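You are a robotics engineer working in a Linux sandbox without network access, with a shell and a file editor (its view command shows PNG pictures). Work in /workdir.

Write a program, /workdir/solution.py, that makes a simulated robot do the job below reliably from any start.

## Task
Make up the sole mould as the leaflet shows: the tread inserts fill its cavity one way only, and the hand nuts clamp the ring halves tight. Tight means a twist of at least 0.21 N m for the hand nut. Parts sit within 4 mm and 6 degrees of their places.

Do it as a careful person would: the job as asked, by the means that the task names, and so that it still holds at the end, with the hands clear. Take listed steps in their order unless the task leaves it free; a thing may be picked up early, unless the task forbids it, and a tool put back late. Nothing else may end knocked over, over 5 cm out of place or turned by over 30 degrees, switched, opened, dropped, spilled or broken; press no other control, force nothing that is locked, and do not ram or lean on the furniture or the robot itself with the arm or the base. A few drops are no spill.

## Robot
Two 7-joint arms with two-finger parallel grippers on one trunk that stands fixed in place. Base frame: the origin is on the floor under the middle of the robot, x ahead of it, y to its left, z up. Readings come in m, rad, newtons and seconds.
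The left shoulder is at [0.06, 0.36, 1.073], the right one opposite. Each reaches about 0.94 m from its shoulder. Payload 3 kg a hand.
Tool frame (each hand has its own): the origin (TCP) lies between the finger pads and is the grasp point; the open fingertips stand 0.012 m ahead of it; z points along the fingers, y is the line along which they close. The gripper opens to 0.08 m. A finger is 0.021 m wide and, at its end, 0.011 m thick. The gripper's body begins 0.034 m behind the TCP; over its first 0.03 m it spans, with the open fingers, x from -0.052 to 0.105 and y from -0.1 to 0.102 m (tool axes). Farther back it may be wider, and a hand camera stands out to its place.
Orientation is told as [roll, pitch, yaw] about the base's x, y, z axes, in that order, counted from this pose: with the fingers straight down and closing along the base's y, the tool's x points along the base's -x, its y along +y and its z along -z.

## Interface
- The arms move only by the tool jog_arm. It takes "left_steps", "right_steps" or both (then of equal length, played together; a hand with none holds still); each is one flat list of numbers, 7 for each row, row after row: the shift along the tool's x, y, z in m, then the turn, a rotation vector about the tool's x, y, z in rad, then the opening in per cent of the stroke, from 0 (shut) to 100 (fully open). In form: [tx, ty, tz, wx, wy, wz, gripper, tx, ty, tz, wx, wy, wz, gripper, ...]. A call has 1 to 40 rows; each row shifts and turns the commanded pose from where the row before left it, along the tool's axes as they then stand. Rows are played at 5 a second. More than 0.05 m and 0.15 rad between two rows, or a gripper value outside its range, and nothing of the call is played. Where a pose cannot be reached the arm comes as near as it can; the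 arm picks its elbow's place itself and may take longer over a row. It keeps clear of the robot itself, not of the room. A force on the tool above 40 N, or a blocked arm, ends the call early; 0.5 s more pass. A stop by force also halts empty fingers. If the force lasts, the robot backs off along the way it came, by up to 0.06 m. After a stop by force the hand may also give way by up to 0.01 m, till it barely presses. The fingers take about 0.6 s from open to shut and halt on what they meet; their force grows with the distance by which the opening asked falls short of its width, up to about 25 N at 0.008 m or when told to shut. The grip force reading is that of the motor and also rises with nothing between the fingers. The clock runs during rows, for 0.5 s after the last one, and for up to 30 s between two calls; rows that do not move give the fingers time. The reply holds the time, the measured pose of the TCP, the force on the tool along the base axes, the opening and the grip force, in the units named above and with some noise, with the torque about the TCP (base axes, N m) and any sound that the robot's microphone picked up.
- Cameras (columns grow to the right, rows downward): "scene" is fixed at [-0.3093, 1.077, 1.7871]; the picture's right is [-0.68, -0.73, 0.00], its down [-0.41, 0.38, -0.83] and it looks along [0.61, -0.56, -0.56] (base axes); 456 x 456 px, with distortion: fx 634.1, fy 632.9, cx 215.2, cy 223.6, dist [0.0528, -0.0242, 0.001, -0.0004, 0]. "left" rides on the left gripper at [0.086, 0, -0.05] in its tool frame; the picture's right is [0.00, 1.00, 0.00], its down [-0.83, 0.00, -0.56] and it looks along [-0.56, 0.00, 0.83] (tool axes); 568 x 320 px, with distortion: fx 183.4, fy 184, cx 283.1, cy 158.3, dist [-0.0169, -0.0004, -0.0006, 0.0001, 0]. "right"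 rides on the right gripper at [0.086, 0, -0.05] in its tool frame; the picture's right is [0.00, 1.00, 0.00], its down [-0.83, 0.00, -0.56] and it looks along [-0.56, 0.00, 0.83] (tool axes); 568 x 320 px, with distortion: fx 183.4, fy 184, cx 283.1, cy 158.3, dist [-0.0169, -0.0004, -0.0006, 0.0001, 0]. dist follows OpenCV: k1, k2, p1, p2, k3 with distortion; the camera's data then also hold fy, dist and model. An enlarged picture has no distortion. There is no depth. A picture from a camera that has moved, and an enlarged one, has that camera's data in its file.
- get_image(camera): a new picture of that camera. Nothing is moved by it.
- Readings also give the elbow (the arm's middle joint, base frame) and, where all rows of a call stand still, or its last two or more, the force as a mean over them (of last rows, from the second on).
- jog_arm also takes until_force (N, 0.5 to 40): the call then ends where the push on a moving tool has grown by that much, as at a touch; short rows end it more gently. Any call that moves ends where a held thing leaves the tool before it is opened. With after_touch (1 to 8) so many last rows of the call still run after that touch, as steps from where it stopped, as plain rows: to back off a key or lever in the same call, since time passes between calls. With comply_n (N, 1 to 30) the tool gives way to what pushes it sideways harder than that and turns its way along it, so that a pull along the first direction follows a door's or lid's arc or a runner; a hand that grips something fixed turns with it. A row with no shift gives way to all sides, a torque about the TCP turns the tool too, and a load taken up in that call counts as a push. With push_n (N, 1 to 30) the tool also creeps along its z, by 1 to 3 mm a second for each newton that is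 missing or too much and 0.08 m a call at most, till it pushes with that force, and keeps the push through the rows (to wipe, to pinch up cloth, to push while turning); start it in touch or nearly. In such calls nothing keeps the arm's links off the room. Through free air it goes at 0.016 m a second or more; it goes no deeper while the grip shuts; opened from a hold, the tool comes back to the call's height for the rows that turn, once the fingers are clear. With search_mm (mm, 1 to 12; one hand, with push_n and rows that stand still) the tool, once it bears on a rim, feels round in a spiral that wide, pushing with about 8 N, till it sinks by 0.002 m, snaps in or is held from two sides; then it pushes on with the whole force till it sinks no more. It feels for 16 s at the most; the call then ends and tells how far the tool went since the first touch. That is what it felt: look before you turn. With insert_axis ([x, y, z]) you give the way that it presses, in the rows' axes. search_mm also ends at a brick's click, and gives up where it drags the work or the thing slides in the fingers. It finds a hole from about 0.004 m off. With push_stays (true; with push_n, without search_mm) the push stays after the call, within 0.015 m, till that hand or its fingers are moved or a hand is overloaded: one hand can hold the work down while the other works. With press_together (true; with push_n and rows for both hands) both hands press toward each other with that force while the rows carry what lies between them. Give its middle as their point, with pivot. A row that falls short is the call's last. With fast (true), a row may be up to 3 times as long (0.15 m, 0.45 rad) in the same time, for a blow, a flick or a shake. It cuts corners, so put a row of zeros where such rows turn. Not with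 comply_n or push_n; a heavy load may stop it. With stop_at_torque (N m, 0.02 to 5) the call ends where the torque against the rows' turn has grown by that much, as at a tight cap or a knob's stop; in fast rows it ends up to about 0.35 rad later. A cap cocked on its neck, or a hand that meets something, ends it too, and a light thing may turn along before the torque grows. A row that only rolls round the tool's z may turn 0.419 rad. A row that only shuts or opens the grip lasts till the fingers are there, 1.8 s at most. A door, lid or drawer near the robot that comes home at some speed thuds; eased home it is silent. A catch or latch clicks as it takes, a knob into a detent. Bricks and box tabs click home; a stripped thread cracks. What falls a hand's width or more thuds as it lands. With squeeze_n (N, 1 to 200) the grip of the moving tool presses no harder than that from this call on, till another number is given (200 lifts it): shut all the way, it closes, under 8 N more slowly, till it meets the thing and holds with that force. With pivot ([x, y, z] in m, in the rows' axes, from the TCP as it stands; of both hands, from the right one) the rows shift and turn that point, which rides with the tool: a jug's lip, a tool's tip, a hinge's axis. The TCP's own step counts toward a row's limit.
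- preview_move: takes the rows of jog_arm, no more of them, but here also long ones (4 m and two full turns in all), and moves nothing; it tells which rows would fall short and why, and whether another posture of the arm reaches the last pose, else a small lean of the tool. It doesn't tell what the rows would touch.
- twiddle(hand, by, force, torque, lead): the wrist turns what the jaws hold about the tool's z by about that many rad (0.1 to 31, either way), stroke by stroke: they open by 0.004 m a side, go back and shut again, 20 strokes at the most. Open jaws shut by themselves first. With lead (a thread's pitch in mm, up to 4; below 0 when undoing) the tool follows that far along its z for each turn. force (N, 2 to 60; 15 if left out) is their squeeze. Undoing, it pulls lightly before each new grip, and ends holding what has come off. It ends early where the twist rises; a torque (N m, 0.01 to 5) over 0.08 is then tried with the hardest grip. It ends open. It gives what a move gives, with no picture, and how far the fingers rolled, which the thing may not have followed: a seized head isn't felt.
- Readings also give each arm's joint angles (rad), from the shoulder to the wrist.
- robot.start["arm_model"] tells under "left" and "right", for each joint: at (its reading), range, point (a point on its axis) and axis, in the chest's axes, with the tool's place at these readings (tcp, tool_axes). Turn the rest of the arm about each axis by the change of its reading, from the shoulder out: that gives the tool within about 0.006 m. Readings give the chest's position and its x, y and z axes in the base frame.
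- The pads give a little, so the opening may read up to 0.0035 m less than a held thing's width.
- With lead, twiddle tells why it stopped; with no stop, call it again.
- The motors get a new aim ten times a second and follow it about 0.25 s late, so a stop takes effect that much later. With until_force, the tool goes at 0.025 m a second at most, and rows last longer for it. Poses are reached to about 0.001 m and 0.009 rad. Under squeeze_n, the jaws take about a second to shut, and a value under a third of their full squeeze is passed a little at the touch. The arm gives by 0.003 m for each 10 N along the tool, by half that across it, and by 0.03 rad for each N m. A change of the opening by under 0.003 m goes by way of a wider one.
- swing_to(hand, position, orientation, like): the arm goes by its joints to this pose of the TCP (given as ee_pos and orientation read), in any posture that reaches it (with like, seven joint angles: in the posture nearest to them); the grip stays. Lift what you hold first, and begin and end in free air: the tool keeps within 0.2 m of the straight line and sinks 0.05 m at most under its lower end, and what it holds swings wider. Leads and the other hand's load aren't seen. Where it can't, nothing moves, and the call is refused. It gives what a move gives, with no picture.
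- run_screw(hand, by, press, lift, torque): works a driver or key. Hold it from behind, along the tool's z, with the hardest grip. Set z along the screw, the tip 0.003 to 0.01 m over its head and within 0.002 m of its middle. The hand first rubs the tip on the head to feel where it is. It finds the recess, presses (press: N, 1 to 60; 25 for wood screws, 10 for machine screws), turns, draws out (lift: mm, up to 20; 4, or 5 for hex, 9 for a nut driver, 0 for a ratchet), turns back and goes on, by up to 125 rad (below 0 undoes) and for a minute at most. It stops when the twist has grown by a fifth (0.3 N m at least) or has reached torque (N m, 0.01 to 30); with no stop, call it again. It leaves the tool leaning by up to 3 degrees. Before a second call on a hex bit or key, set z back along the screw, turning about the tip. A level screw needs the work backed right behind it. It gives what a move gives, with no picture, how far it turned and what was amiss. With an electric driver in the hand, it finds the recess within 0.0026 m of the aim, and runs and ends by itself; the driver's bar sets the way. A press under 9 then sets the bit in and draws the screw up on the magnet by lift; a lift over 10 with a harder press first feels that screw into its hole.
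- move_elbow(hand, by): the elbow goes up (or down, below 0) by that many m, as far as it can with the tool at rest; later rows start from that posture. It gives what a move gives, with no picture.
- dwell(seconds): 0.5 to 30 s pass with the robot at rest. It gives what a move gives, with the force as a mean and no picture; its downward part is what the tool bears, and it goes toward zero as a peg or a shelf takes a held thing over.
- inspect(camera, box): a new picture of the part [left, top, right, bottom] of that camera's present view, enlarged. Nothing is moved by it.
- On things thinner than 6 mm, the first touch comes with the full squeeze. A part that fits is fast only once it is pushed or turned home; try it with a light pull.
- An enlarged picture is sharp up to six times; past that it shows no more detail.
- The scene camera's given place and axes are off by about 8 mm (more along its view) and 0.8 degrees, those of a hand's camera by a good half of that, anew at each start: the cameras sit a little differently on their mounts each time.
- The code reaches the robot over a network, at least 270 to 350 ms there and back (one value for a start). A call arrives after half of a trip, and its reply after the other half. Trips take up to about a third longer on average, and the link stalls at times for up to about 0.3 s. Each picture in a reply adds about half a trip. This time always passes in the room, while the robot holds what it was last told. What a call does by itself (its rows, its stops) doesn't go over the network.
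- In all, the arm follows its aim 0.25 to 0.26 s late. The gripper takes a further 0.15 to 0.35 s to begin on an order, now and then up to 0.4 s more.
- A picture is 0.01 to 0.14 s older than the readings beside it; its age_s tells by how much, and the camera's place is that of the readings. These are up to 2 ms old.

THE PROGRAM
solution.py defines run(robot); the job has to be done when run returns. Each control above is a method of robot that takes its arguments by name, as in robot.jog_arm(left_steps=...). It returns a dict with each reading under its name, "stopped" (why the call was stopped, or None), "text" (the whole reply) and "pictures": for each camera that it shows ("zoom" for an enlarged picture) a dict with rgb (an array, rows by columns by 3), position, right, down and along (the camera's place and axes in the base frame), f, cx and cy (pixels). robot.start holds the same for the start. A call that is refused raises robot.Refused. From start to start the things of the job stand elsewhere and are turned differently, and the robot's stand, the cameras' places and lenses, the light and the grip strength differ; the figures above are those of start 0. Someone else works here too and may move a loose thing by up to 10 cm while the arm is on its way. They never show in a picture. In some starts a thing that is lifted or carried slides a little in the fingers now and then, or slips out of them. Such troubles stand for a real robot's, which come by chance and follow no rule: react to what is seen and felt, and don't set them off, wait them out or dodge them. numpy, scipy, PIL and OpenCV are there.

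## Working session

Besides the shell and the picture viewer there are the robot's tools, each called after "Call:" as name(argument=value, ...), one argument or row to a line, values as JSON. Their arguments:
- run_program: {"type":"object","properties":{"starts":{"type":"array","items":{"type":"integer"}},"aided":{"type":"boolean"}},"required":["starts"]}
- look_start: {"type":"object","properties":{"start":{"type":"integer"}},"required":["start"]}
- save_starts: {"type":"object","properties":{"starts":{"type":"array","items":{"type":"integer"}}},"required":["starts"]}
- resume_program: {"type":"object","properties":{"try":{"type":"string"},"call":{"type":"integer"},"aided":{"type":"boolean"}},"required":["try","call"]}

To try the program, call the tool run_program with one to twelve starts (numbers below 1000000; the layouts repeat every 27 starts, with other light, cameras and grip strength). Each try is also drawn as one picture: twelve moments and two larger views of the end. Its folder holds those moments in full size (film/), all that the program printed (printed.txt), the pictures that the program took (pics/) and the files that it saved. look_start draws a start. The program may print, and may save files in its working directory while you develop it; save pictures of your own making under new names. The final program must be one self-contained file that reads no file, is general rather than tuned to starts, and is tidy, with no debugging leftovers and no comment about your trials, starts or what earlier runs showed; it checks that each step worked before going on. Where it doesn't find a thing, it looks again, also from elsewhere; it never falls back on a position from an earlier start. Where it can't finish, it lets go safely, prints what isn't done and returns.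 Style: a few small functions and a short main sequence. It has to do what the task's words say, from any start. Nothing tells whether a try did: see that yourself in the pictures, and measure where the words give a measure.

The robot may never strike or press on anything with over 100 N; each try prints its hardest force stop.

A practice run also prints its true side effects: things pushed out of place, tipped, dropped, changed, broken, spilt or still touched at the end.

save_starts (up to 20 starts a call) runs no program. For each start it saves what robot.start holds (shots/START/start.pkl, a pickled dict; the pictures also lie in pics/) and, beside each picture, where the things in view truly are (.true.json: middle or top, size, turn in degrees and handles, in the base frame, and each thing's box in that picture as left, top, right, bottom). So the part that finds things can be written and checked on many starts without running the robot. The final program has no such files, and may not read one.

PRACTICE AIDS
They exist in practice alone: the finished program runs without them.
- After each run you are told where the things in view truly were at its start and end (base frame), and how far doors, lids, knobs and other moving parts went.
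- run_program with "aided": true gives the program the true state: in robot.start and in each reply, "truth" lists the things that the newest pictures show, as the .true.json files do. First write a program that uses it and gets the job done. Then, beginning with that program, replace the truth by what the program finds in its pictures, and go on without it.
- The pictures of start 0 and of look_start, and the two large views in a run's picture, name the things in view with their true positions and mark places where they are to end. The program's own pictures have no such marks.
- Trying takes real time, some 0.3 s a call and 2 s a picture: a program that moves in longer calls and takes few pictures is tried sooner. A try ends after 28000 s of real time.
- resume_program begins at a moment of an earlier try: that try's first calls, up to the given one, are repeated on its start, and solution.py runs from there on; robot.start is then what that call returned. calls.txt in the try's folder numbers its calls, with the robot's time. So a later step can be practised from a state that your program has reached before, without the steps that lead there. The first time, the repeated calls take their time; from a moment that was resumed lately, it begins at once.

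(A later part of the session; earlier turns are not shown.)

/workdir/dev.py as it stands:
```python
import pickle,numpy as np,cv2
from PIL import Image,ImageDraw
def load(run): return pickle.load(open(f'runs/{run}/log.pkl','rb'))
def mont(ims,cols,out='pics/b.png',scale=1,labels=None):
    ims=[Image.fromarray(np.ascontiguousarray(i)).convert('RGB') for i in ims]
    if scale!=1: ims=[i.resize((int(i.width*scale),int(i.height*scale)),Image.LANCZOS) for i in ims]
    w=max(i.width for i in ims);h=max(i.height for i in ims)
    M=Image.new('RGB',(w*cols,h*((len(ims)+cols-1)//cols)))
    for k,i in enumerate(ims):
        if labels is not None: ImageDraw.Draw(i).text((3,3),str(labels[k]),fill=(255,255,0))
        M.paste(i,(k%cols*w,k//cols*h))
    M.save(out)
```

```bash
cd /workdir; cat src/a_geometry.py src/b_parts.py
```

```text
"""Make up the sole mould in the leaflet's order: inserts, size plug, pillars, ring halves, nuts.

Lengths are in metres, except in the tables of the parts' drawings, which are in millimetres.
A pose is (x, y, z, roll, pitch, yaw) in the base frame.
"""
from collections import namedtuple
from contextlib import contextmanager

import cv2
import numpy as np
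from scipy.interpolate import CubicSpline
from scipy.ndimage import minimum_filter1d
from scipy.optimize import least_squares
from scipy.spatial.transform import Rotation

PI = np.pi
MM = 1e-3
UP = np.array([0.0, 0.0, 1.0])


# ---------------------------------------------------------------- geometry

def wrap(angle):
    return (angle + PI) % (2 * PI) - PI


def unit(vectors):
    return vectors / np.linalg.norm(vectors, axis=-1, keepdims=True)


def turn(pose):
    return Rotation.from_euler('xyz', pose[..., 3:]).as_matrix()


def place(pose, points):
    """Points of a thing's own frame in the base frame, for one pose or for many."""
    moved = np.asarray(points) @ np.swapaxes(turn(pose), -1, -2)
    return moved + (pose[:3] if pose.ndim == 1 else pose[:, None, :3])


def upright(position, yaw=0.0):
    return np.array([*position, 0, 0, yaw], float)


def raised(pose, height):
    return pose + (0, 0, height, 0, 0, 0)


def compose(outer, inner):
    """A pose that is given in the frame of another, in the base frame."""
    angles = Rotation.from_matrix(turn(outer) @ turn(inner)).as_euler('xyz')
    return np.r_[place(outer, inner[:3]), angles]


def inverse(pose):
    back = turn(pose).T
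    return np.r_[-back @ pose[:3], Rotation.from_matrix(back).as_euler('xyz')]


def tilt(pose):
    return np.arccos(min(turn(pose)[2, 2], 1))


def apart(first, second):
    """The level distance between two points or poses."""
    return np.linalg.norm(np.subtract(first[:2], second[:2]))


def area(points):
    """The area of the convex hull of these points, seen from above."""
    return cv2.contourArea(cv2.convexHull(np.float32(points[:, :2])))


def box(length, width):
    return np.array([(1, 1), (-1, 1), (-1, -1), (1, -1)]) * (length / 2, width / 2)


def polygon(across, sides=24, centre=(0, 0)):
    angles = (np.arange(sides) + 0.5) * 2 * PI / sides
    return np.c_[np.cos(angles), np.sin(angles)] * across / 2 / np.cos(PI / sides) + centre


def hole(across, centre):
    return polygon(across, centre=centre)[::-1]


def cut(corners, degrees, offset):
    """What is left of a polygon behind the line with this normal and offset."""
    depth = offset - corners @ (np.cos(np.radians(degrees)), np.sin(np.radians(degrees)))
    kept = []
    for p, q, a, b in zip(corners, np.roll(corners, -1, 0), depth, np.roll(depth, -1)):
        kept += [p] * int(a >= 0) + ([p + (q - p) * a / (a - b)] if a * b < 0 else [])
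    return np.array(kept)


def outline(corners, height, step):
    """Rows of (point, outward normal), evenly spread along a polygon that runs anticlockwise."""
    sides = np.roll(corners, -1, 0) - corners
    lengths = np.linalg.norm(sides, axis=1)
    ends = np.cumsum(lengths)
    along = np.arange(step / 2, ends[-1], step)
    i = np.searchsorted(ends, along)
    x, y = unit(sides[i]).T
    points = corners[i] + np.c_[x, y] * (along - ends[i] + lengths[i])[:, None]
    return np.c_[np.c_[points, 0 * x + height] * MM, y, -x, 0 * x]


# ---------------------------------------------------------------- the parts' drawings
# The mould's frame: origin in the middle of its top, x from heel to toe, y away from the robot.

CAVITY = [(-123.2, -0.6), (-113.7, -20.9), (-89.9, -30.4), (-67.8, -31.6), (-33.2, -32.0),
          (-22.7, -33.4), (-10.3, -35.2), (22.6, -40.5), (39.6, -39.4), (58.8, -37.2),
          (75.5, -32.3), (119.2, -2.0), (123.2, 13.3), (116.6, 28.6), (74.7, 44.5), (60.3, 45.7),
          (39.3, 44.3), (18.1, 41.2), (2.8, 35.1), (-22.4, 25.1), (-51.9, 28.7), (-68.4, 31.0),
          (-91.1, 30.3), (-113.5, 21.1)]
CROSS_JOINTS = [(0, -200), (-7.84, -80.3), (8.08, -43.31), (-5.54, 8.22), (5.81, 44.17),
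                (-6.53, 80.16), (0, 200)]           # normal and offset of the joints of the inserts
LONG_JOINT = (96.36, -1.81)
PILLAR_HOLES = [(-125, 60, -16), (-125, -60, -16), (125, 60, -16), (125, -60, -16)]
STUDS = [(-45, 56, 20), (-45, -56, 20)]             # where a nut's foot meets the thread
PERCH = (82, -59, 0)                                # where a level hand has room to set things down
PLUG_HOLE = (-25.6, -0.1, 0)                        # in the waist insert's frame
RACK = [(x, 28, -12) for x in (-66, -22, 22, 66)]   # the pillars' feet, in the tray's frame
MOULD_SIZE = (330, 163.5)
BENCH, TRAY_TOP, MOULD_TOP = 0.740, 0.756, 0.770    # heights over the floor, in metres

# A tone weighs red, green and blue so that a thing is brighter than what lies round it.
TONES = dict(silver=(2, -1, 0), yellow=(2, -1, 0), blue=(-1, 0, 1.5), red=(1.5, -1, 0),
             navy=(-1.5, 0, 1.5), slate=(0, -1, 0), grey=(1, -2, 1))
Shape = namedtuple('Shape', 'colour edge')

# A part's origin is on its underside, below where it is gripped. There it has this width and so
# many sides. The TCP holds it at a height, and at yaws that leave the fingers room at its seat,
# into which it sinks by its depth. An insert goes down on a side that is still free.
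Part = namedtuple('Part', 'name colour edge width sides height yaws depth seat free',
                  defaults=(None, None))
ALONG, ACROSS = (PI / 2, -PI / 2), (0,)


def sole(inset):
    """The cavity's outline, drawn in by inset."""
    rim = np.array(CAVITY + CAVITY[:1])
    along = np.r_[0, np.cumsum(np.linalg.norm(np.diff(rim, axis=0), axis=1))]
    curve, steps = CubicSpline(along, rim, bc_type='periodic'), np.arange(0, along[-1], 2.0)
    return curve(steps) + inset * unit(curve(steps, 1))[:, ::-1] * (-1, 1)


def insert(name, colour, row, side, knob, width, sides, yaws, free):
    """An 8 mm plate with a knob on it."""
    (back, start), (front, end) = CROSS_JOINTS[row:row + 2]
    plate = cut(cut(sole(1.9), back + 180, -start - 0.55), front, end - 0.55)
    if side:
        plate = cut(plate, LONG_JOINT[0] + 90 * (1 + side), -side * LONG_JOINT[1] - 0.55)
    top = box(width - 1, 30) if sides == 2 else polygon(width - 1, sides)
    edge = np.r_[outline(plate - knob, 7.4, 2.5), outline(top, 20.6, 1.5)]
    return Part(name + ' insert', colour, edge, width * MM, sides, 0.0195, yaws, 0.01, (*knob, -10),
                np.r_[free, 0] * MM)


def ring_half(colour, side):
    """A 10 mm plate with a handle and three holes."""
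    inner = sole(2.6)
    inner = np.roll(inner, -inner[:, 0].argmin(), 0)
    toe = inner[:, 0].argmax()
    ends = [(-145, 0), (-145, 75.3 * side), (145, 75.3 * side), (145, 11.7)]
    plate = np.r_[ends, inner[toe::-1]] if side < 0 else np.r_[ends[::-1], inner[:toe:-1]]
    handle = (15, 61 * side)
    rims = [plate] + [hole(11.2, at[:2]) for at in PILLAR_HOLES + STUDS if at[1] * side > 0]
    edge = np.vstack([outline(rim - handle, 10, 5) for rim in rims])
    return Part(colour + ' ring half', colour, edge, 0.052, 2, 0.0215, ALONG[1:], 0.028,
                (*handle, 0))


def peg(name, colour, top, length, width, height, yaw, depth):
    """A round part that stands upright, with a top of this diameter."""
    edge = outline(polygon(top), length, top / 14)
    return Part(name, colour, edge, width * MM, 24, height * MM, (yaw,), depth * MM)


def figure(colour, *rims):
    return Shape(colour, np.vstack([outline(rim, height, 1.5) for rim, height in rims]))


def from_above(part, heading, slope):
    """How an insert looks when it is tipped over its edge at a heading, its knob toward -x."""
    tipped = Rotation.from_euler('zy', (PI - heading, -slope))
    solids = [tipped.apply(np.r_[rim, rim * (1, 1, 0.1)]) / MM for rim in plate_and_knob(part)]
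    middle = (np.vstack(solids).max(0) + np.vstack(solids).min(0)) / 2
    hulls = [cv2.convexHull(np.float32((solid - middle)[:, :2]))[:, 0] for solid in solids]
    rows = [row for rim, other in (hulls, hulls[::-1]) for row in outline(rim, 15, 1.5)
            if cv2.pointPolygonTest(other, row[:2] / MM, False) < 0]
    return Shape(part.colour, np.array(rows))


def plate_and_knob(part):
    return np.split(part.edge[:, :3], [part.edge[:, 2].argmax()])


def tumbles(part):
    """The ways in which a tumbled insert may rest, each with its look from above."""
    plate, knob = plate_and_knob(part)
    headings = np.radians(np.arange(0, 360, 4))
    ways = np.c_[np.cos(headings), np.sin(headings), 0 * headings].T
    rim = (plate @ ways).max(0)
    leans = np.arctan2(rim - (knob @ ways).max(0), knob[0, 2] - plate[0, 2])
    height = (rim - 0.8 * plate.mean(0) @ ways) * np.cos(leans)     # of the centre of mass
    stable = height == minimum_filter1d(height, 11, mode='wrap')
    return [(FOOT_UP, from_above(part, 0, PI))] + [
        (LYING, from_above(part, heading, PI / 2 + lean * share))
        for heading, lean in zip(headings[stable], leans[stable]) for share in (0, 1)]


MOULD = Shape('slate', outline(box(*MOULD_SIZE), -2, 5))
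TRAY = Shape('silver', outline(box(168.5, 109), 0, 4))
INSERTS = [insert('heel tip', 'silver', 0, 0, (-96.6, 1.35), 11, 2, ALONG, (3, 0)),
           insert('heel', 'yellow', 1, 0, (-62.6, -2.75), 11, 2, ALONG, (2.5, 0)),
           insert('waist', 'silver', 2, 0, (-2.6, -1.2), 11, 2, ALONG, (2.5, -0.3)),
           insert('far toe', 'yellow', 5, 1, (97.4, 21.6), 15, 6, ALONG, (-2.5, -2)),
           insert('near toe', 'silver', 5, -1, (95.0, -5.2), 15, 6, ALONG, (-4, -1.5)),
           insert('far tread', 'silver', 4, 1, (62.3, 25.0), 15, 4, ACROSS, (-2.5, -2)),
           insert('near tread', 'yellow', 4, -1, (62.5, -14.1), 15, 4, ACROSS, (-3, -1)),
           insert('far ball', 'yellow', 3, 1, (26.1, 20.3), 16, 24, ACROSS, (0, -3)),
           insert('near ball', 'silver', 3, -1, (26.65, -19.2), 16, 24, ACROSS, (0, -0.5))]
WAIST = INSERTS[2]
RINGS = BLUE_RING, RED_RING = ring_half('blue', -1), ring_half('red', 1)
PLUG = peg('size plug', 'blue', 13.4, 21.6, 13, 25, PI, 8)
PILLAR = peg('guide pillar', 'silver', 6.4, 38, 9, 34, 0.2 - PI / 2, 16)
NUT = peg('hand nut', 'black', 29.4, 20, 29, 21, PI, 8)

# The ways in which a dropped round part may rest: pitch, look from above, least contrast of that.
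STANDING, LYING, FOOT_UP = 0, PI / 2, PI
RESTS = {PLUG.name: [(STANDING, figure('navy', (polygon(13.4), 21.6)), 0.9),
                     (FOOT_UP, figure('navy', (polygon(13.4), 21.6)), 0.92),
                     (LYING, figure('navy', (box(21.6, 13.6), 0)), 0.7)],
         PILLAR.name: [(STANDING, PILLAR, 0.8),
                       (LYING, figure('silver', (box(35, 4.5), 0), (box(38, 10)[::-1], 0)), 0.42)],
         NUT.name: [(FOOT_UP, figure('black', (polygon(29.4), 14), (polygon(18)[::-1], 20)), 0.8),
                    (STANDING, NUT, 0.6),
                    (LYING, figure('black', (box(14.5, 29.4), 0)), 0.7)]}
```

```bash
cd /workdir; cat src/c_vision.py src/d_arm.py
```

```text
# ---------------------------------------------------------------- seeing

MAT = np.array([110.0, 140.0, 118.0])               # the mat's colour in a balanced picture
FLAT = [0, 1, 5]                                    # the components of a pose that slide on a table
NEARBY = (0.005, 0.005, 0, 0, 0, 0.1)               # how far a pose may be off after a first look
RANDOM = np.random.default_rng(0)


def balance(rgb):
    """The gains that give the green mat its usual colour."""
    r, g, b = np.moveaxis(rgb.astype(float), 2, 0)
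    mat = rgb[(g > 1.03 * r) & (g > 1.06 * b) & (b > 0.6 * g)]
    return MAT / np.median(mat, axis=0) if len(mat) > 1000 else np.ones(3)


class View:
    """A picture, free of distortion, with the place and the axes of its camera."""

    def __init__(self, picture, mount, gain):
        self.lens = np.array([[picture['f'], 0, picture['cx'] - 0.5],
                              [0, picture.get('fy', picture['f']), picture['cy'] - 0.5], [0, 0, 1]])
        self.rgb = np.float32(np.minimum(picture['rgb'] * gain, 255 * np.min(gain)))
        if 'dist' in picture:
            self.rgb = cv2.undistort(self.rgb, self.lens, np.array(picture['dist']))
        self.rgb = cv2.GaussianBlur(self.rgb, (0, 0), 0.7)
        axes = np.column_stack([picture['right'], picture['down'], picture['along']])
        self.told = np.array(picture['position']), Rotation.from_matrix(axes).as_matrix()
        self.remount(mount)

    def remount(self, mount):
        """Allow for how the camera really sits on the hand."""
        position, axes = self.told
        self.position = position + axes @ mount[:3]
        self.axes = axes @ Rotation.from_rotvec(mount[3:]).as_matrix()

    def project(self, points):
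        seen = (points - self.position) @ (self.axes @ self.lens.T)
        return seen[..., :2] / np.maximum(seen[..., 2:], 1e-3)

    def ground(self, pixels, height):
        """The points at this height that the pixels show."""
        rays = np.c_[pixels, np.ones(len(pixels))] @ np.linalg.inv(self.axes @ self.lens.T)
        return self.position + rays * (height - self.position[2]) / np.minimum(rays[:, 2:], -1e-3)

    def tone(self, colour):
        if colour == 'black':
            return -self.rgb.max(2) - 3 * np.ptp(self.rgb, axis=2)
        return self.rgb @ np.float32(TONES[colour])

    def mask(self, colour):
        r, g, b = np.moveaxis(self.rgb, 2, 0) + 1
        return {'mat': lambda: (g > 1.1 * r) & (g > 1.05 * b) & (b > 0.6 * g),
                'yellow': lambda: (b < 0.7 * g) & (r > 0.95 * g) & (r < 1.8 * g) & (r > 60),
                'silver': lambda: (r > 0.92 * g) & (b > 0.8 * g) & (b < 1.25 * g) & (g > 110),
                'blue': lambda: (b > 1.8 * r) & (b > 1.25 * g) & (b > 50),
                'red': lambda: (r > 2.2 * g) & (r > 50),
                'black': lambda: (g < 105) & (g < 1.12 * r) & (b < 1.4 * g) & (r < 1.4 * g),
                }[colour]().astype(np.uint8)

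    def patches(self, shape, height):
        """The outlines, at this height, of the patches with about a shape's colour and size."""
        mask = cv2.morphologyEx(self.mask(shape.colour), cv2.MORPH_OPEN, np.ones((2, 2)))
        contours, _ = cv2.findContours(mask, cv2.RETR_EXTERNAL, cv2.CHAIN_APPROX_NONE)
        rims = [self.ground(contour[:, 0], height) for contour in contours]
        misfits = [abs(np.log(area(rim) / area(shape.edge) + 1e-6)) for rim in rims]
        return [rims[i] for i in np.argsort(misfits)
                if misfits[i] < 1 and 0.57 < rims[i][:, 0].mean() < 1.0]


def sample(image, pixels):
    """The image's values at pixels of any place; not a number outside it."""
    flat = np.float32(pixels).reshape(-1, pixels.shape[-2], 2)
    values = cv2.remap(image, flat, None, cv2.INTER_LINEAR, borderValue=np.nan)
    return values.reshape(pixels.shape[:-1])


def contrast(view, shape, poses, gap):
    """For each pose and outline point: how clearly (-1 to 1) the tone falls across the outline."""
    points, normals = shape.edge[:, :3], shape.edge[:, 3:]
    tone = view.tone(shape.colour)
    inside, outside = (sample(tone, view.project(place(poses, points + normals * side)))
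                       for side in (-gap, gap))
    return np.nan_to_num(np.tanh((inside - outside) / 30))


def search(views, shape, pose, spread, count=2000, gap=0.003):
    """The pose, within spread of this one, in which the outline fits best: sift and narrow down."""
    spread = np.array(spread, float)
    middle = np.r_[shape.edge[:, :2].mean(0), 0]
    shape = Shape(shape.colour, shape.edge - np.r_[middle, 0, 0, 0])
    size = np.linalg.norm(shape.edge[:, :2], axis=1).mean()
    poses = compose(pose, upright(middle)) + RANDOM.uniform(-1, 1, (count, 6)) * spread
    for gap in np.geomspace(gap, 0.0008, 5):
        chunks = np.array_split(poses, len(poses) // 5000 + 1)
        scores = np.concatenate([sum(contrast(view, shape, chunk, gap).mean(1) for view in views)
                                 for chunk in chunks])
        best = poses[np.argsort(-scores)[:count // 40]]
        step = np.minimum(gap / 2 / np.array([1, 1, 1, size, size, size]), spread / 2)
        poses = np.r_[best, np.repeat(best, 20, 0) + RANDOM.normal(size=(20 * len(best), 6)) * step]
    return compose(best[0], upright(-middle))


def edges(view, shape, pose, reach, wanted=True):
    """The outline points that have an edge within reach, with that edge's pixel and normal."""
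    points, normals = shape.edge[:, :3], shape.edge[:, 3:]
    pixels = view.project(place(pose, points))
    along = view.project(place(pose, points + np.cross(UP, normals) * MM)) - pixels
    across = unit(along + 1e-9)[:, ::-1] * (-1, 1)
    span = max(2, round(np.median(np.linalg.norm(along, axis=1)) * reach / MM))
    steps, tone = np.arange(-span - 0.75, span + 1, 0.5), view.tone(shape.colour)
    profile = sample(tone, pixels[:, None] + across[:, None] * steps[:, None])
    fall = np.nan_to_num(profile[:, :-3] - profile[:, 3:])
    peak = fall.argmax(1).clip(1, fall.shape[1] - 2)
    a, b, c = (fall[np.arange(len(fall)), peak + k] for k in (-1, 0, 1))
    offset = steps[peak] + 0.75 + 0.25 * (a - c) / np.minimum(a - 2 * b + c, -1e-3)
    pixels = pixels + across * offset[:, None]
    slant = np.subtract(*sample(tone, pixels + 2 * unit(along + 1e-9) * [[[1]], [[-1]]]))
    good = wanted & (b > 6) & (b >= a) & (b >= c) & (abs(slant) < 0.7 * b)
    return points[good], pixels[good], across[good]


def misses(view, pose, found):
    """How far (mm) the outline points, in this pose, lie from the edges found for them."""
    points, pixels, across = found
    points = place(pose, points)
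    scale = (points - view.position) @ view.axes[:, 2] / view.lens[0, 0] / MM
    return ((view.project(points) - pixels) * across).sum(1) * scale


def fit(views, shape, pose, free=FLAT, reaches=(0.002, 0.001)):
    """The pose refined in its free components, and the share of the outline that bears it out."""
    pose, free = pose.copy(), list(free)
    bounds = (pose + np.outer((-1, 1), (0.02, 0.02, 0.02, 0.3, 0.3, 0.3)))[:, free]
    for reach in reaches:
        found = [edges(view, shape, pose, reach) for view in views]

        def residuals(values):
            pose[free] = values
            return np.concatenate([misses(view, pose, each) for view, each in zip(views, found)])
        if len(residuals(pose[free])) < 12:
            return pose, 0.0
        left = residuals(least_squares(residuals, pose[free], bounds=bounds, loss='cauchy',
                                       f_scale=0.3, x_scale='jac', max_nfev=20).x)
    return pose, (abs(left) < 0.7).sum() / len(shape.edge) / len(views)


def locate(views, shape, pose, spread=NEARBY, count=500, free=FLAT):
    """The shape's pose within spread of this one, and the share of its outline that is seen."""
    pose, _ = fit(views, shape, search(views, shape, pose, spread, count), free)
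    return pose, np.mean([fit([view], shape, pose, (0, 1), [0.001])[1] for view in views])


def coloured(view, shape, pose):
    """The share of the band just inside the outline that has the shape's colour."""
    band = place(pose, shape.edge[:, :3] - shape.edge[:, 3:] * 0.002)
    return np.nan_to_num(sample(np.float32(view.mask(shape.colour)), view.project(band))).mean()


def changes(before, after):
    """The patches of pixels in which a picture differs from an earlier one from that place."""
    new, size = after.rgb, after.rgb.shape[1::-1]
    warp = after.lens @ after.axes.T @ before.axes @ np.linalg.inv(before.lens)
    old = cv2.warpPerspective(before.rgb, warp, size, borderMode=cv2.BORDER_REPLICATE)
    shift, _ = cv2.phaseCorrelate(old[..., 1].copy(), new[..., 1].copy(),
                                  cv2.createHanningWindow(size, cv2.CV_32F))
    old = cv2.warpAffine(old, np.c_[np.eye(2), shift], size, borderMode=cv2.BORDER_REPLICATE)
    old *= np.median((new + 1) / (old + 1))
    glare = 0.9 * min(old.max(), new.max())
    old, new = (np.log(np.minimum(rgb, glare) + 30) for rgb in (old, new))
    change = np.maximum(new - cv2.dilate(old, None), cv2.erode(old, None) - new).max(2)
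    mask = np.pad(np.uint8(change[6:-6, 6:-6] > 0.2), 6)
    mask = cv2.morphologyEx(mask, cv2.MORPH_CLOSE, np.ones((7, 7)))
    count, labels = cv2.connectedComponents(mask)
    return [np.argwhere(labels == i)[:, ::-1] for i in range(1, count)]


def lay_over(shape, point, yaw):
    """The pose that puts the middle of a shape's outline over a point."""
    return compose(upright(point, yaw), upright([*-shape.edge[:, :2].mean(0), 0]))


def silhouette(view, mould, reach):
    """The edges of those sides of the mould that stand out against the mat."""
    points, normals = place(mould, MOULD.edge[:, :3]), MOULD.edge[:, 3:] @ turn(mould).T
    beyond = view.project(points + normals * (reach + 0.002))
    on_mat = sample(np.float32(view.mask('mat')), beyond) > 0.5
    facing_away = ((points - view.position) * normals).sum(1) > 0
    return edges(view, MOULD, mould, reach, on_mat & facing_away)


def adjust(views, mould):
    """The mould's pose and the camera's mounting that explain these views, and the typical miss.

    Each view may shift a little, since the hand's position is read with noise.
    """
    def residuals(values):
        mould[FLAT], shifts = values[6:9], values[9:].reshape(-1, 3)
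        for view, shift in zip(views, shifts):
            view.remount(values[:6])
            view.position = view.position + shift
        return np.concatenate([misses(view, mould, each) for view, each in zip(views, found)]
                              + [shifts.ravel() / MM / 2])

    mould, values = mould.copy(), np.r_[np.zeros(6), mould[FLAT], np.zeros(3 * len(views))]
    for reach in (0.012, 0.005, 0.002):
        found = [silhouette(view, mould, reach) for view in views]
        values = least_squares(residuals, values, loss='soft_l1', f_scale=reach / MM / 5,
                               x_scale='jac', max_nfev=20).x
        miss = np.median(abs(residuals(values)))
    return mould, values[:6], miss


# ---------------------------------------------------------------- the arms

CAMERA = np.array([0.086, 0.0, -0.05])              # its place and its axes in the tool frame
CAMERA_AXES = np.array([[0, -0.827, -0.562], [1, 0, 0], [0, -0.562, 0.827]])
CLEAR = 0.845                                       # a hand this high passes over everything
POSTURE = [0, 0.4, 0, 1.9, 0, 0.85, -1.7]           # joint angles that are far from their ends


class Trouble(Exception):
    """A step went wrong in a way that another try may mend."""


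class Unfinished(Exception):
    """The job can't go on."""


def tool_axes(pose):
    return turn(pose) * (-1, 1, -1)


class Arm:
    """An arm with its gripper and camera. Pitch leans the hand so that its camera's side rises."""

    def __init__(self, robot, side):
        self.robot, self.side, self.sign = robot, side, 1 if side == 'left' else -1
        self.shoulder = np.array([0.06, 0.36 * self.sign, 1.073])
        self.opening, self.holding, self.grip = 0.08, False, np.zeros(6)
        self.blocked = []                           # poses that the fingers could not get down to
        self.mount, self.mould = np.zeros(6), None
        self.whole = robot.start['pictures'][side]
        self.read(robot.start)

    def read(self, reply):
        self.pose = self.unwound(np.r_[reply[self.side + '_ee_pos'],
                                       reply[self.side + '_orientation']])
        self.width = reply[self.side + '_gripper_width']
        self.joints = reply[self.side + '_joint angles']
        return reply.get('stopped') or ''

    def easy_yaw(self, pose):
        """The yaw that puts the wrist's roll in the middle of its range."""
        x, y = pose[:2] - self.shoulder[:2]
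        return np.arctan2(y, x) - self.sign * PI / 4

    def unwound(self, pose):
        return np.r_[pose[:5], self.easy_yaw(pose) + wrap(pose[5] - self.easy_yaw(pose))]

    def overstretch(self, pose):
        """How much farther than the arm's length a pose needs the wrist to be."""
        fingers = tool_axes(pose)[:, 2]
        wrist = pose[:3] - 0.207 * fingers - self.shoulder
        stretch = np.hypot(wrist @ fingers, np.linalg.norm(np.cross(wrist, fingers)) - 0.088)
        return max(stretch - 0.714, 0)

    def shortfall(self, pose):
        """How far a pose lies beyond the arm's reach and the wrist's roll; zero within them."""
        return self.overstretch(pose) + max(abs(wrap(pose[5] - self.easy_yaw(pose))) - 2.76, 0)

    def jog(self, rows, **options):
        """Play rows of shifts and turns. Tell whether a stop that the options ask for came."""
        rows = np.c_[rows, np.full(len(rows), self.opening / 0.0008)]
        for first in range(0, len(rows), 40):
            steps = {self.side + '_steps': rows[first:first + 40].ravel().tolist()}
            stop = self.read(self.robot.jog_arm(**steps, **options))
            if self.holding and (self.width < 0.005 or 'left the tool' in stop):
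                self.holding = False
                raise Trouble('it slipped out of the fingers')
            if stop and not options:
                raise Trouble(stop)
            if stop:
                return True
        return False

    def line_to(self, goal, step):
        change = self.unwound(goal) - self.pose
        count = int(max(np.linalg.norm(change[:3]) / step, np.linalg.norm(change[3:]) / 0.13)) + 1
        return np.linspace(self.pose, self.pose + change, count + 1)

    def follow(self, path, **options):
        axes = tool_axes(path)
        back = np.swapaxes(axes[:-1], 1, 2)
        shifts = (back @ np.diff(path[:, :3], axis=0)[..., None])[..., 0]
        turns = Rotation.from_matrix(back @ axes[1:]).as_rotvec()
        split = int(np.linalg.norm(shifts, axis=1).max() / 0.048) + 1
        return self.jog(np.repeat(np.c_[shifts, turns] / split, split, 0), **options)

    def go(self, goal, step=0.03, **options):
        return self.follow(self.line_to(goal, step), **options)

    def travel(self, goal):
        """Up, across and down to a pose; tell whether the hand got there.

        The way across bends inward where the arm is too short.
        """
        if self.pose[2] < CLEAR - 0.005:
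            self.go(raised(self.pose, CLEAR - self.pose[2]))
        path = self.line_to(raised(goal, max(CLEAR - goal[2], 0)), 0.025)
        for pose in path[1:-1]:
            pose[:2] += unit(self.shoulder[:2] - pose[:2]) * 1.3 * self.overstretch(pose)
        self.follow(path)
        self.go(goal)
        return np.linalg.norm((self.unwound(goal) - self.pose) * (1, 1, 1, 0.1, 0.1, 0.1)) < 0.007

    def feel(self, shift, force):
        """Creep along a shift. Tell whether something was met on the way."""
        return self.go(self.pose + np.r_[shift, 0, 0, 0], MM, until_force=force)

    def line_up(self, goal):
        """Come down to a pose from straight above, judging the line by several readings."""
        miss = goal[:2] - self.pose[:2]
        for _ in range(3):
            self.go(np.r_[self.pose[:2] + miss, raised(goal, 0.012)[2:]])
            line = []
            for height in (0.008, 0.004, 0):
                self.go(raised(self.pose, goal[2] + height - self.pose[2]), until_force=5)
                line.append(self.pose[:2])
            miss = goal[:2] - np.mean(line, axis=0)
            if np.linalg.norm(miss) < 0.0007:
                break

    def press(self, force, **options):
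        """Push straight down, giving way as the options say."""
        down = (tool_axes(self.pose).T @ -UP).tolist()
        self.jog(np.zeros((12, 6)), push_n=force, insert_axis=down, **options)

    def set_fingers(self, opening):
        self.opening, self.holding = min(opening, 0.08), False
        self.jog(np.zeros((1, 6)))

    def aim(self, point, height, least_lean=0.2, yaw=PI):
        """Put the camera this high above a point, leaning the hand as far as the reach demands."""
        for lean in np.arange(least_lean, 0.65, 0.05):
            pose = np.array([0, 0, 0, 0, lean, -self.sign * yaw], float)
            pose[:3] = point[:3] + UP * height - tool_axes(pose) @ CAMERA
            if not self.overstretch(pose):
                break
        self.travel(pose)

    def look(self, point=None, radius=0.045):
        """A whole picture, or an enlarged one of what lies round a point."""
        if point is None:
            picture = self.whole = self.robot.get_image(camera=self.side)['pictures'][self.side]
        else:
            seen = (tool_axes(self.pose).T @ (point[:3] - self.pose[:3]) - CAMERA) @ CAMERA_AXES
            scale, size = self.whole['f'] / seen[2], np.array(self.whole['rgb'].shape[1::-1])
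            half = size * min(radius * scale / size[1], 0.5)
            middle = np.clip(size / 2 + seen[:2] * scale, half, size - half)
            window = np.r_[middle - half, middle + half].round().astype(int).tolist()
            picture = self.robot.inspect(camera=self.side, box=window)['pictures']['zoom']
        self.pose[:3] = picture['position'] - tool_axes(self.pose) @ CAMERA
        return View(picture, self.mount, balance(self.whole['rgb']))

    def park(self):
        """Move out of the way, and swing into a plain posture if the arm has wound itself up."""
        rest, self.opening = upright([0.64, 0.47 * self.sign, 1], -self.sign * PI / 2), 0.08
        if apart(self.pose, rest) < 0.01:
            return
        self.go(raised(self.pose, max(CLEAR + 0.08 - self.pose[2], 0)))
        if not self.travel(rest) or self.wound_up():
            self.read(self.robot.swing_to(hand=self.side, position=rest[:3].tolist(),
                                          orientation=rest[3:].tolist(), like=POSTURE))

    def wound_up(self):
        return max(np.abs(self.joints)[[0, 2, 4]]) > 1.8 or self.joints[5] < 0
```

```bash
cd /workdir; cat tail.py; cat dv.py; cat s3.py
```

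```text
# ================================================================ development logging
import pickle as _pk, time as _time, traceback as _tb, os as _os
np.set_printoptions(precision=1, suppress=True, linewidth=220)
_JOINTS = []
_LOG, _CTX, _T = [], ['start'], dict(t=0, n=0, truth=[])
_KEY={(0.044,0.059):'heel tip insert',(0.044,0.06):'heel insert',(0.058,0.072):'waist insert',(0.042,0.041):'near ball insert',(0.035,0.043):'far ball insert',(0.036,0.044):'near tread insert',(0.044,0.04):'far tread insert',(0.045,0.041):'near toe insert',(0.04,0.033):'far toe insert',(0.29,0.087):'blue ring half',(0.29,0.076):'red ring half',(0.014,0.014):'size plug'}
def _say(*a):
    with open('trace.txt', 'a') as f: print('%4d %5.0f' % (_T['n'], _T['t']), *a, file=f)
class _Proxy:
    def __init__(s, r): s._r = r; s.start = r.start; s.Refused = r.Refused
    def __getattr__(s, name):
        f = getattr(s._r, name)
        def call(**k):
            r = f(**k); _T['n'] += 1; _T['t'] = r.get('time_s', _T['t']); _T['last'] = r if 'left_joint angles' in r else _T.get('last')
            if name == 'swing_to': _say('   SWING', np.round(r[k['hand'] + '_joint angles'], 2).tolist())
            if 'left_joint angles' in r: _JOINTS.append((_T['n'], r['left_joint angles'], r['right_joint angles'], r['left_ee_pos'], r['right_ee_pos'], r['left_contact_force'], r['right_contact_force'], r['left_gripper_width'], r['right_gripper_width'], r['left_ft_torque'], r['right_ft_torque']))
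            if r.get('truth'): _T['truth'] = r['truth']
            for l in r['text'].split('\n'):
                if name not in ('get_image', 'inspect') and l.strip() and not l.startswith(('left_', 'right_', 'time_s', 'chest', 'stops so far', 'strokes')) and 'joints allow' not in l and not l.startswith('fingers rolled: 2.') and 'as much as was asked' not in l: _say('   !!', l[:170])
            if name in ('get_image', 'inspect'):
                pic = dict(list(r['pictures'].values())[0]); pic['rgb'] = cv2.imencode('.jpg', pic['rgb'], [cv2.IMWRITE_JPEG_QUALITY, 95, cv2.IMWRITE_JPEG_SAMPLING_FACTOR, cv2.IMWRITE_JPEG_SAMPLING_FACTOR_444])[1]
                _LOG.append(dict(n=_T['n'], tag=' > '.join(_CTX[1:]), side=k['camera'], pic=pic, truth=r.get('truth')))
            return r
        return call
def _f(p): return 'None' if p is None else '(%.1f %.1f %.1f | %.1f %.1f %.1f)' % (*(p[:3] * 1e3), *np.degrees(p[3:]))
def _trace(name, show=None):
    f = globals()[name]
    def g(*a, **k):
        part = next((x for x in a if isinstance(x, Part)), None)
        _CTX.append(name + (':' + part.name if part else ''))
        try:
            r = f(*a, **k)
            if show: _say('  ' * len(_CTX) + _CTX[-1], show(r, *a))
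            return r
        except Trouble as e:
            if not getattr(e, 'said', 0): e.said = 1; _T['slip'] = 'slipped' in str(e); _say('  ' * len(_CTX) + _CTX[-1], 'TROUBLE', e, _f(a[0].pose), 'w %.1f' % (a[0].width * 1e3))
            raise
        finally: _CTX.pop()
    globals()[name] = g
def _truth(part):
    return [(t['centre'], t['yaw'], t['tilt']) for t in _T['truth'] if _KEY.get(tuple(t['size'][:2]), t['name']) == part.name]
_locate = locate
def locate(views, shape, pose, *a, **k):
    r = _locate(views, shape, pose, *a, **k)
    _LOG[-1].setdefault('fits', []).append((getattr(shape, 'name', shape.colour), pose.copy(), r[0].copy(), r[1]))
    if not _CTX[-1].startswith(('examine_plate', 'look_near', 'seen_down', 'look_for_tumbled')): _say('  ' * len(_CTX) + '  locate', getattr(shape, 'name', ''), _f(np.r_[r[0][:3] - pose[:3], wrap(r[0][3:] - pose[3:])]), 'q %.2f' % r[1])
    return r
_look = Arm.look
def look(s, *a, **k):
    v = _look(s, *a, **k); _LOG[-1].update(pose=s.pose.copy(), mount=s.mount.copy(), mould=s.mould, gain=balance(s.whole['rgb']), width=s.width); return v
Arm.look = look
for _n in ('feel', 'press'):
    def _mk(n):
        f = getattr(Arm, n)
        def g(s, *a, **k):
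            r = f(s, *a, **k)
            if _CTX[-1].startswith('lower'): _say('  ' * len(_CTX) + '  ' + n, k, (s.pose[:3] - _T['hand'][:3]) * 1e3, 'F', np.array(_T['last'][s.side + '_contact_force']), np.degrees(wrap(s.pose[3:] - _T['hand'][3:])))
            return r
        return g
    setattr(Arm, _n, _mk(_n))
_lower = lower
def lower(arm, part, seat): _T['hand'] = compose(seat, arm.grip); return _lower(arm, part, seat)
_cg = check_grip
def check_grip(arm, part):
    old = arm.grip; seat = compose(_T['hand'], inverse(old)); _cg(arm, part); _T['hand'] = compose(seat, arm.grip)
_trace('find_mould', lambda r, arm: _f(arm.mould) + ' mount ' + str(arm.mount * 1e3))
_trace('find', lambda r, arm, part, *a: _f(r) + ' ' + str(_truth(part) if part is not PILLAR else ''))
_trace('examine_plate', lambda r, *a: ' '.join('%.2f' % x[3] for x in _LOG[-1].get('fits', [])))
_trace('examine_peg'); _trace('free_spot', lambda r, *a: r * 1e3)
_trace('grasp', lambda r, arm, part, pose, grip: 'grip ' + _f(arm.grip) + ' short %.1f w %.1f askew %.2f' % ((arm.grip[2] - grip[2]) * 1e3, arm.width * 1e3, askew(part, grip)))
_col = coloured
def coloured(*a):
    r = _col(*a)
    if _CTX[-1].startswith('grasp'): _say('      coloured %.2f' % r)
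    return r
_trace('lower'); _trace('set_aside', lambda r, *a: _f(r))
_trace('seen_down', lambda r, arm, part, seat: (_f(np.r_[r[:3] - seat[:3], wrap(r[3:] - seat[3:])]) if r is not None else 'None') + ' ' + str(_truth(part) if part is not PILLAR else '')) 
_trace('sits', lambda r, arm, part, seat: str(r) + ' ' + str(_truth(part) if part is not PILLAR else ''))
_trace('twist', lambda r, arm, *a: str(r) + _f(arm.pose)); _trace('reach_nut', lambda r, arm, *a: str(r) + _f(arm.pose)); _trace('fastened', lambda r, *a: r); _trace('check_grip'); _trace('slide', lambda r, arm, goal: (arm.pose[:3] - compose(goal, arm.grip)[:3]) * 1e3); _trace('look_near', lambda r, arm, part, *a: _f(r) + ' ' + str(_truth(part))); _trace('true_up'); _trace('look_for_tumbled', lambda r, arm, part, *a: _f(r) + ' ' + str(_truth(part))); _trace('plug_hole', lambda r, arm: _f(r)); _trace('bring'); _trace('put', lambda *a: 'DONE')
def _loose(part): return [t for t in _truth(part) if t[2] or min(apart(t[0], (x, y)) for x in (0.63, 0.75) for y in (-0.125, 0.125)) > 0.004 and (abs(t[0][0] - 0.698) > 0.006 or t[0][2] > 0.77 or part is not PILLAR)]
_trace('look_for_peg', lambda r, arm, part, spot: _f(r) + ' at ' + str(spot.mean(0)[:2] * 1e3) + str(_loose(part))); _trace('perch', lambda r, arm, *a: _f(arm.pose)); _trace('survey')
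_trace('scoop', lambda r, arm, hand, w: _f(hand) + ' -> z %.1f w %.1f/%.1f' % (arm.pose[2] * 1e3 - 20, arm.width * 1e3, w * 1e3)); _trace('changed_since', lambda r, *a: [(len(p), *np.round(p.mean(0)[:2] * 1e3).tolist()) for p in r])
_put = put
_find = find
def find(arm, part, zone, last):
    r = _find(arm, part, zone, last); _T['lost'] = _T.get('lost', 0) + 1 if r is None else 0
    if _T['lost'] >= 2: _T['lost'] = 0; raise Unfinished('lost twice ' + part.name)
    return r
def put(*a):
    try: _put(*a)
    except Unfinished as e: _say('   SKIPPED', e); print('SKIPPED', e)
_run = run
def run(robot):
    try: _run(_Proxy(robot))
    except BaseException: _say(_tb.format_exc()); raise
    finally: _pk.dump(_LOG, open('log.pkl', 'wb')); _pk.dump(_JOINTS, open('joints.pkl', 'wb'))
import sys,time,glob,pickle
exec(open('final.py').read())
from dev import mont
np.set_printoptions(precision=2,suppress=True,linewidth=200)
def load(run):
    L=pickle.load(open(glob.glob(f'runs/{run}*/log.pkl')[0],'rb'))
    for l in L: l['pic']['rgb']=cv2.imdecode(l['pic']['rgb'],1)
    return L
def view(l): return View(l['pic'],l['mount'],l['gain'])
SH={p.name:p for p in INSERTS+[BLUE_RING,RED_RING,PLUG,PILLAR,NUT]}
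def draw(v,shape=None,pose=None,im=None,col=(255,0,255)):
    im=np.uint8(v.rgb.clip(0,255)) if im is None else im
    if shape is not None:
        for u in v.project(place(pose,shape.edge[:,:3])):
            if abs(u).max()<5000: cv2.circle(im,(int(round(u[0])),int(round(u[1]))),1,col,-1)
    return im
def show(L,cols=3,scale=1):
    ims=[]
    for l in L:
        v=view(l); im=draw(v)
        for n,p0,p,q in l.get('fits',[])[:1]:
            if n in SH: draw(v,SH[n],p,im)
        ims.append(im)
    mont(ims,cols,scale=scale,labels=['%d %s %s'%(l['n'],l['tag'][-70:],' '.join('%.2f'%f[3] for f in l.get('fits',[]))) for l in L])
KEY={(0.044,0.059):0,(0.044,0.06):1,(0.058,0.072):2,(0.042,0.041):8,(0.035,0.043):7,(0.036,0.044):6,(0.044,0.04):5,(0.045,0.041):4,(0.04,0.033):3,(0.29,0.087):9,(0.29,0.076):10,(0.014,0.014):11}
CEN=[(-99,1.4),(-62.7,.3),(-17.5,-1.4),(101.2,23.6),(99.7,-9.2),(63.1,23.8),(63.5,-14.4),(25.6,20.4),(25.4,-18),(0,-32),(0,37.7)]
PARTS=INSERTS+[BLUE_RING,RED_RING,PLUG]
def true_pose(l,i):
    for t in l['truth'] or []:
        if KEY.get(tuple(t['size'][:2]))==i:
            p=upright([*t['centre'][:2],t['centre'][2]-t['size'][2]/2],np.radians(t['yaw']))
            if abs(p[2]-0.74)<0.002: p[2]=0.74
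            if i<11: p[:3]=place(p,np.r_[np.subtract(PARTS[i].seat[:2],CEN[i]),0]*MM)
            return p
if __name__=='__main__':
    L=load(sys.argv[1]); a,b=int(sys.argv[2]),int(sys.argv[3]); pat=sys.argv[4] if len(sys.argv)>4 else ''
    import re
    S=[l for l in L if a<=l['n']<=b and re.search(pat,l['tag'])][:24]; show(S,3 if len(S)<=12 else 4,1 if len(S)<=12 else 0.8)
import sys,glob,pickle,numpy as np
KEY={(0.044,0.059):0,(0.044,0.06):1,(0.058,0.072):2,(0.042,0.041):8,(0.035,0.043):7,(0.036,0.044):6,(0.044,0.04):5,(0.045,0.041):4,(0.04,0.033):3,(0.29,0.087):9,(0.29,0.076):10,(0.014,0.014):11}
CEN=[(-99,1.4),(-62.7,.3),(-17.5,-1.4),(101.2,23.6),(99.7,-9.2),(63.1,23.8),(63.5,-14.4),(25.6,20.4),(25.4,-18),(0,-32),(0,37.7),(-28.2,-1.3)]
E=[]
for f in sorted(sum([glob.glob(f'runs/{p}*/log.pkl') for p in sys.argv[1:]],[])):
    last={}
    for l in pickle.load(open(f,'rb')):
        for t in l['truth'] or []:
            k=KEY.get(tuple(t['size'][:2]))
            if k is not None: last[k]=t
    e=np.full((12,3),np.nan)
    for k,t in last.items():
        v=(t['centre'][0]*1e3-690-CEN[k][1], t['centre'][1]*1e3+CEN[k][0], t['yaw']+90)
        if np.hypot(*v[:2])<15: e[k]=v
    E.append(e); print(f[5:16],' '.join('%3.1f/%d'%(np.hypot(*v[:2]),abs(v[2])) if v[0]==v[0] else '  -  ' for v in e))
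np.set_printoptions(precision=1,suppress=True,linewidth=200); print(np.nanmean(E,0).T); print(np.nanstd(E,0).T)
```

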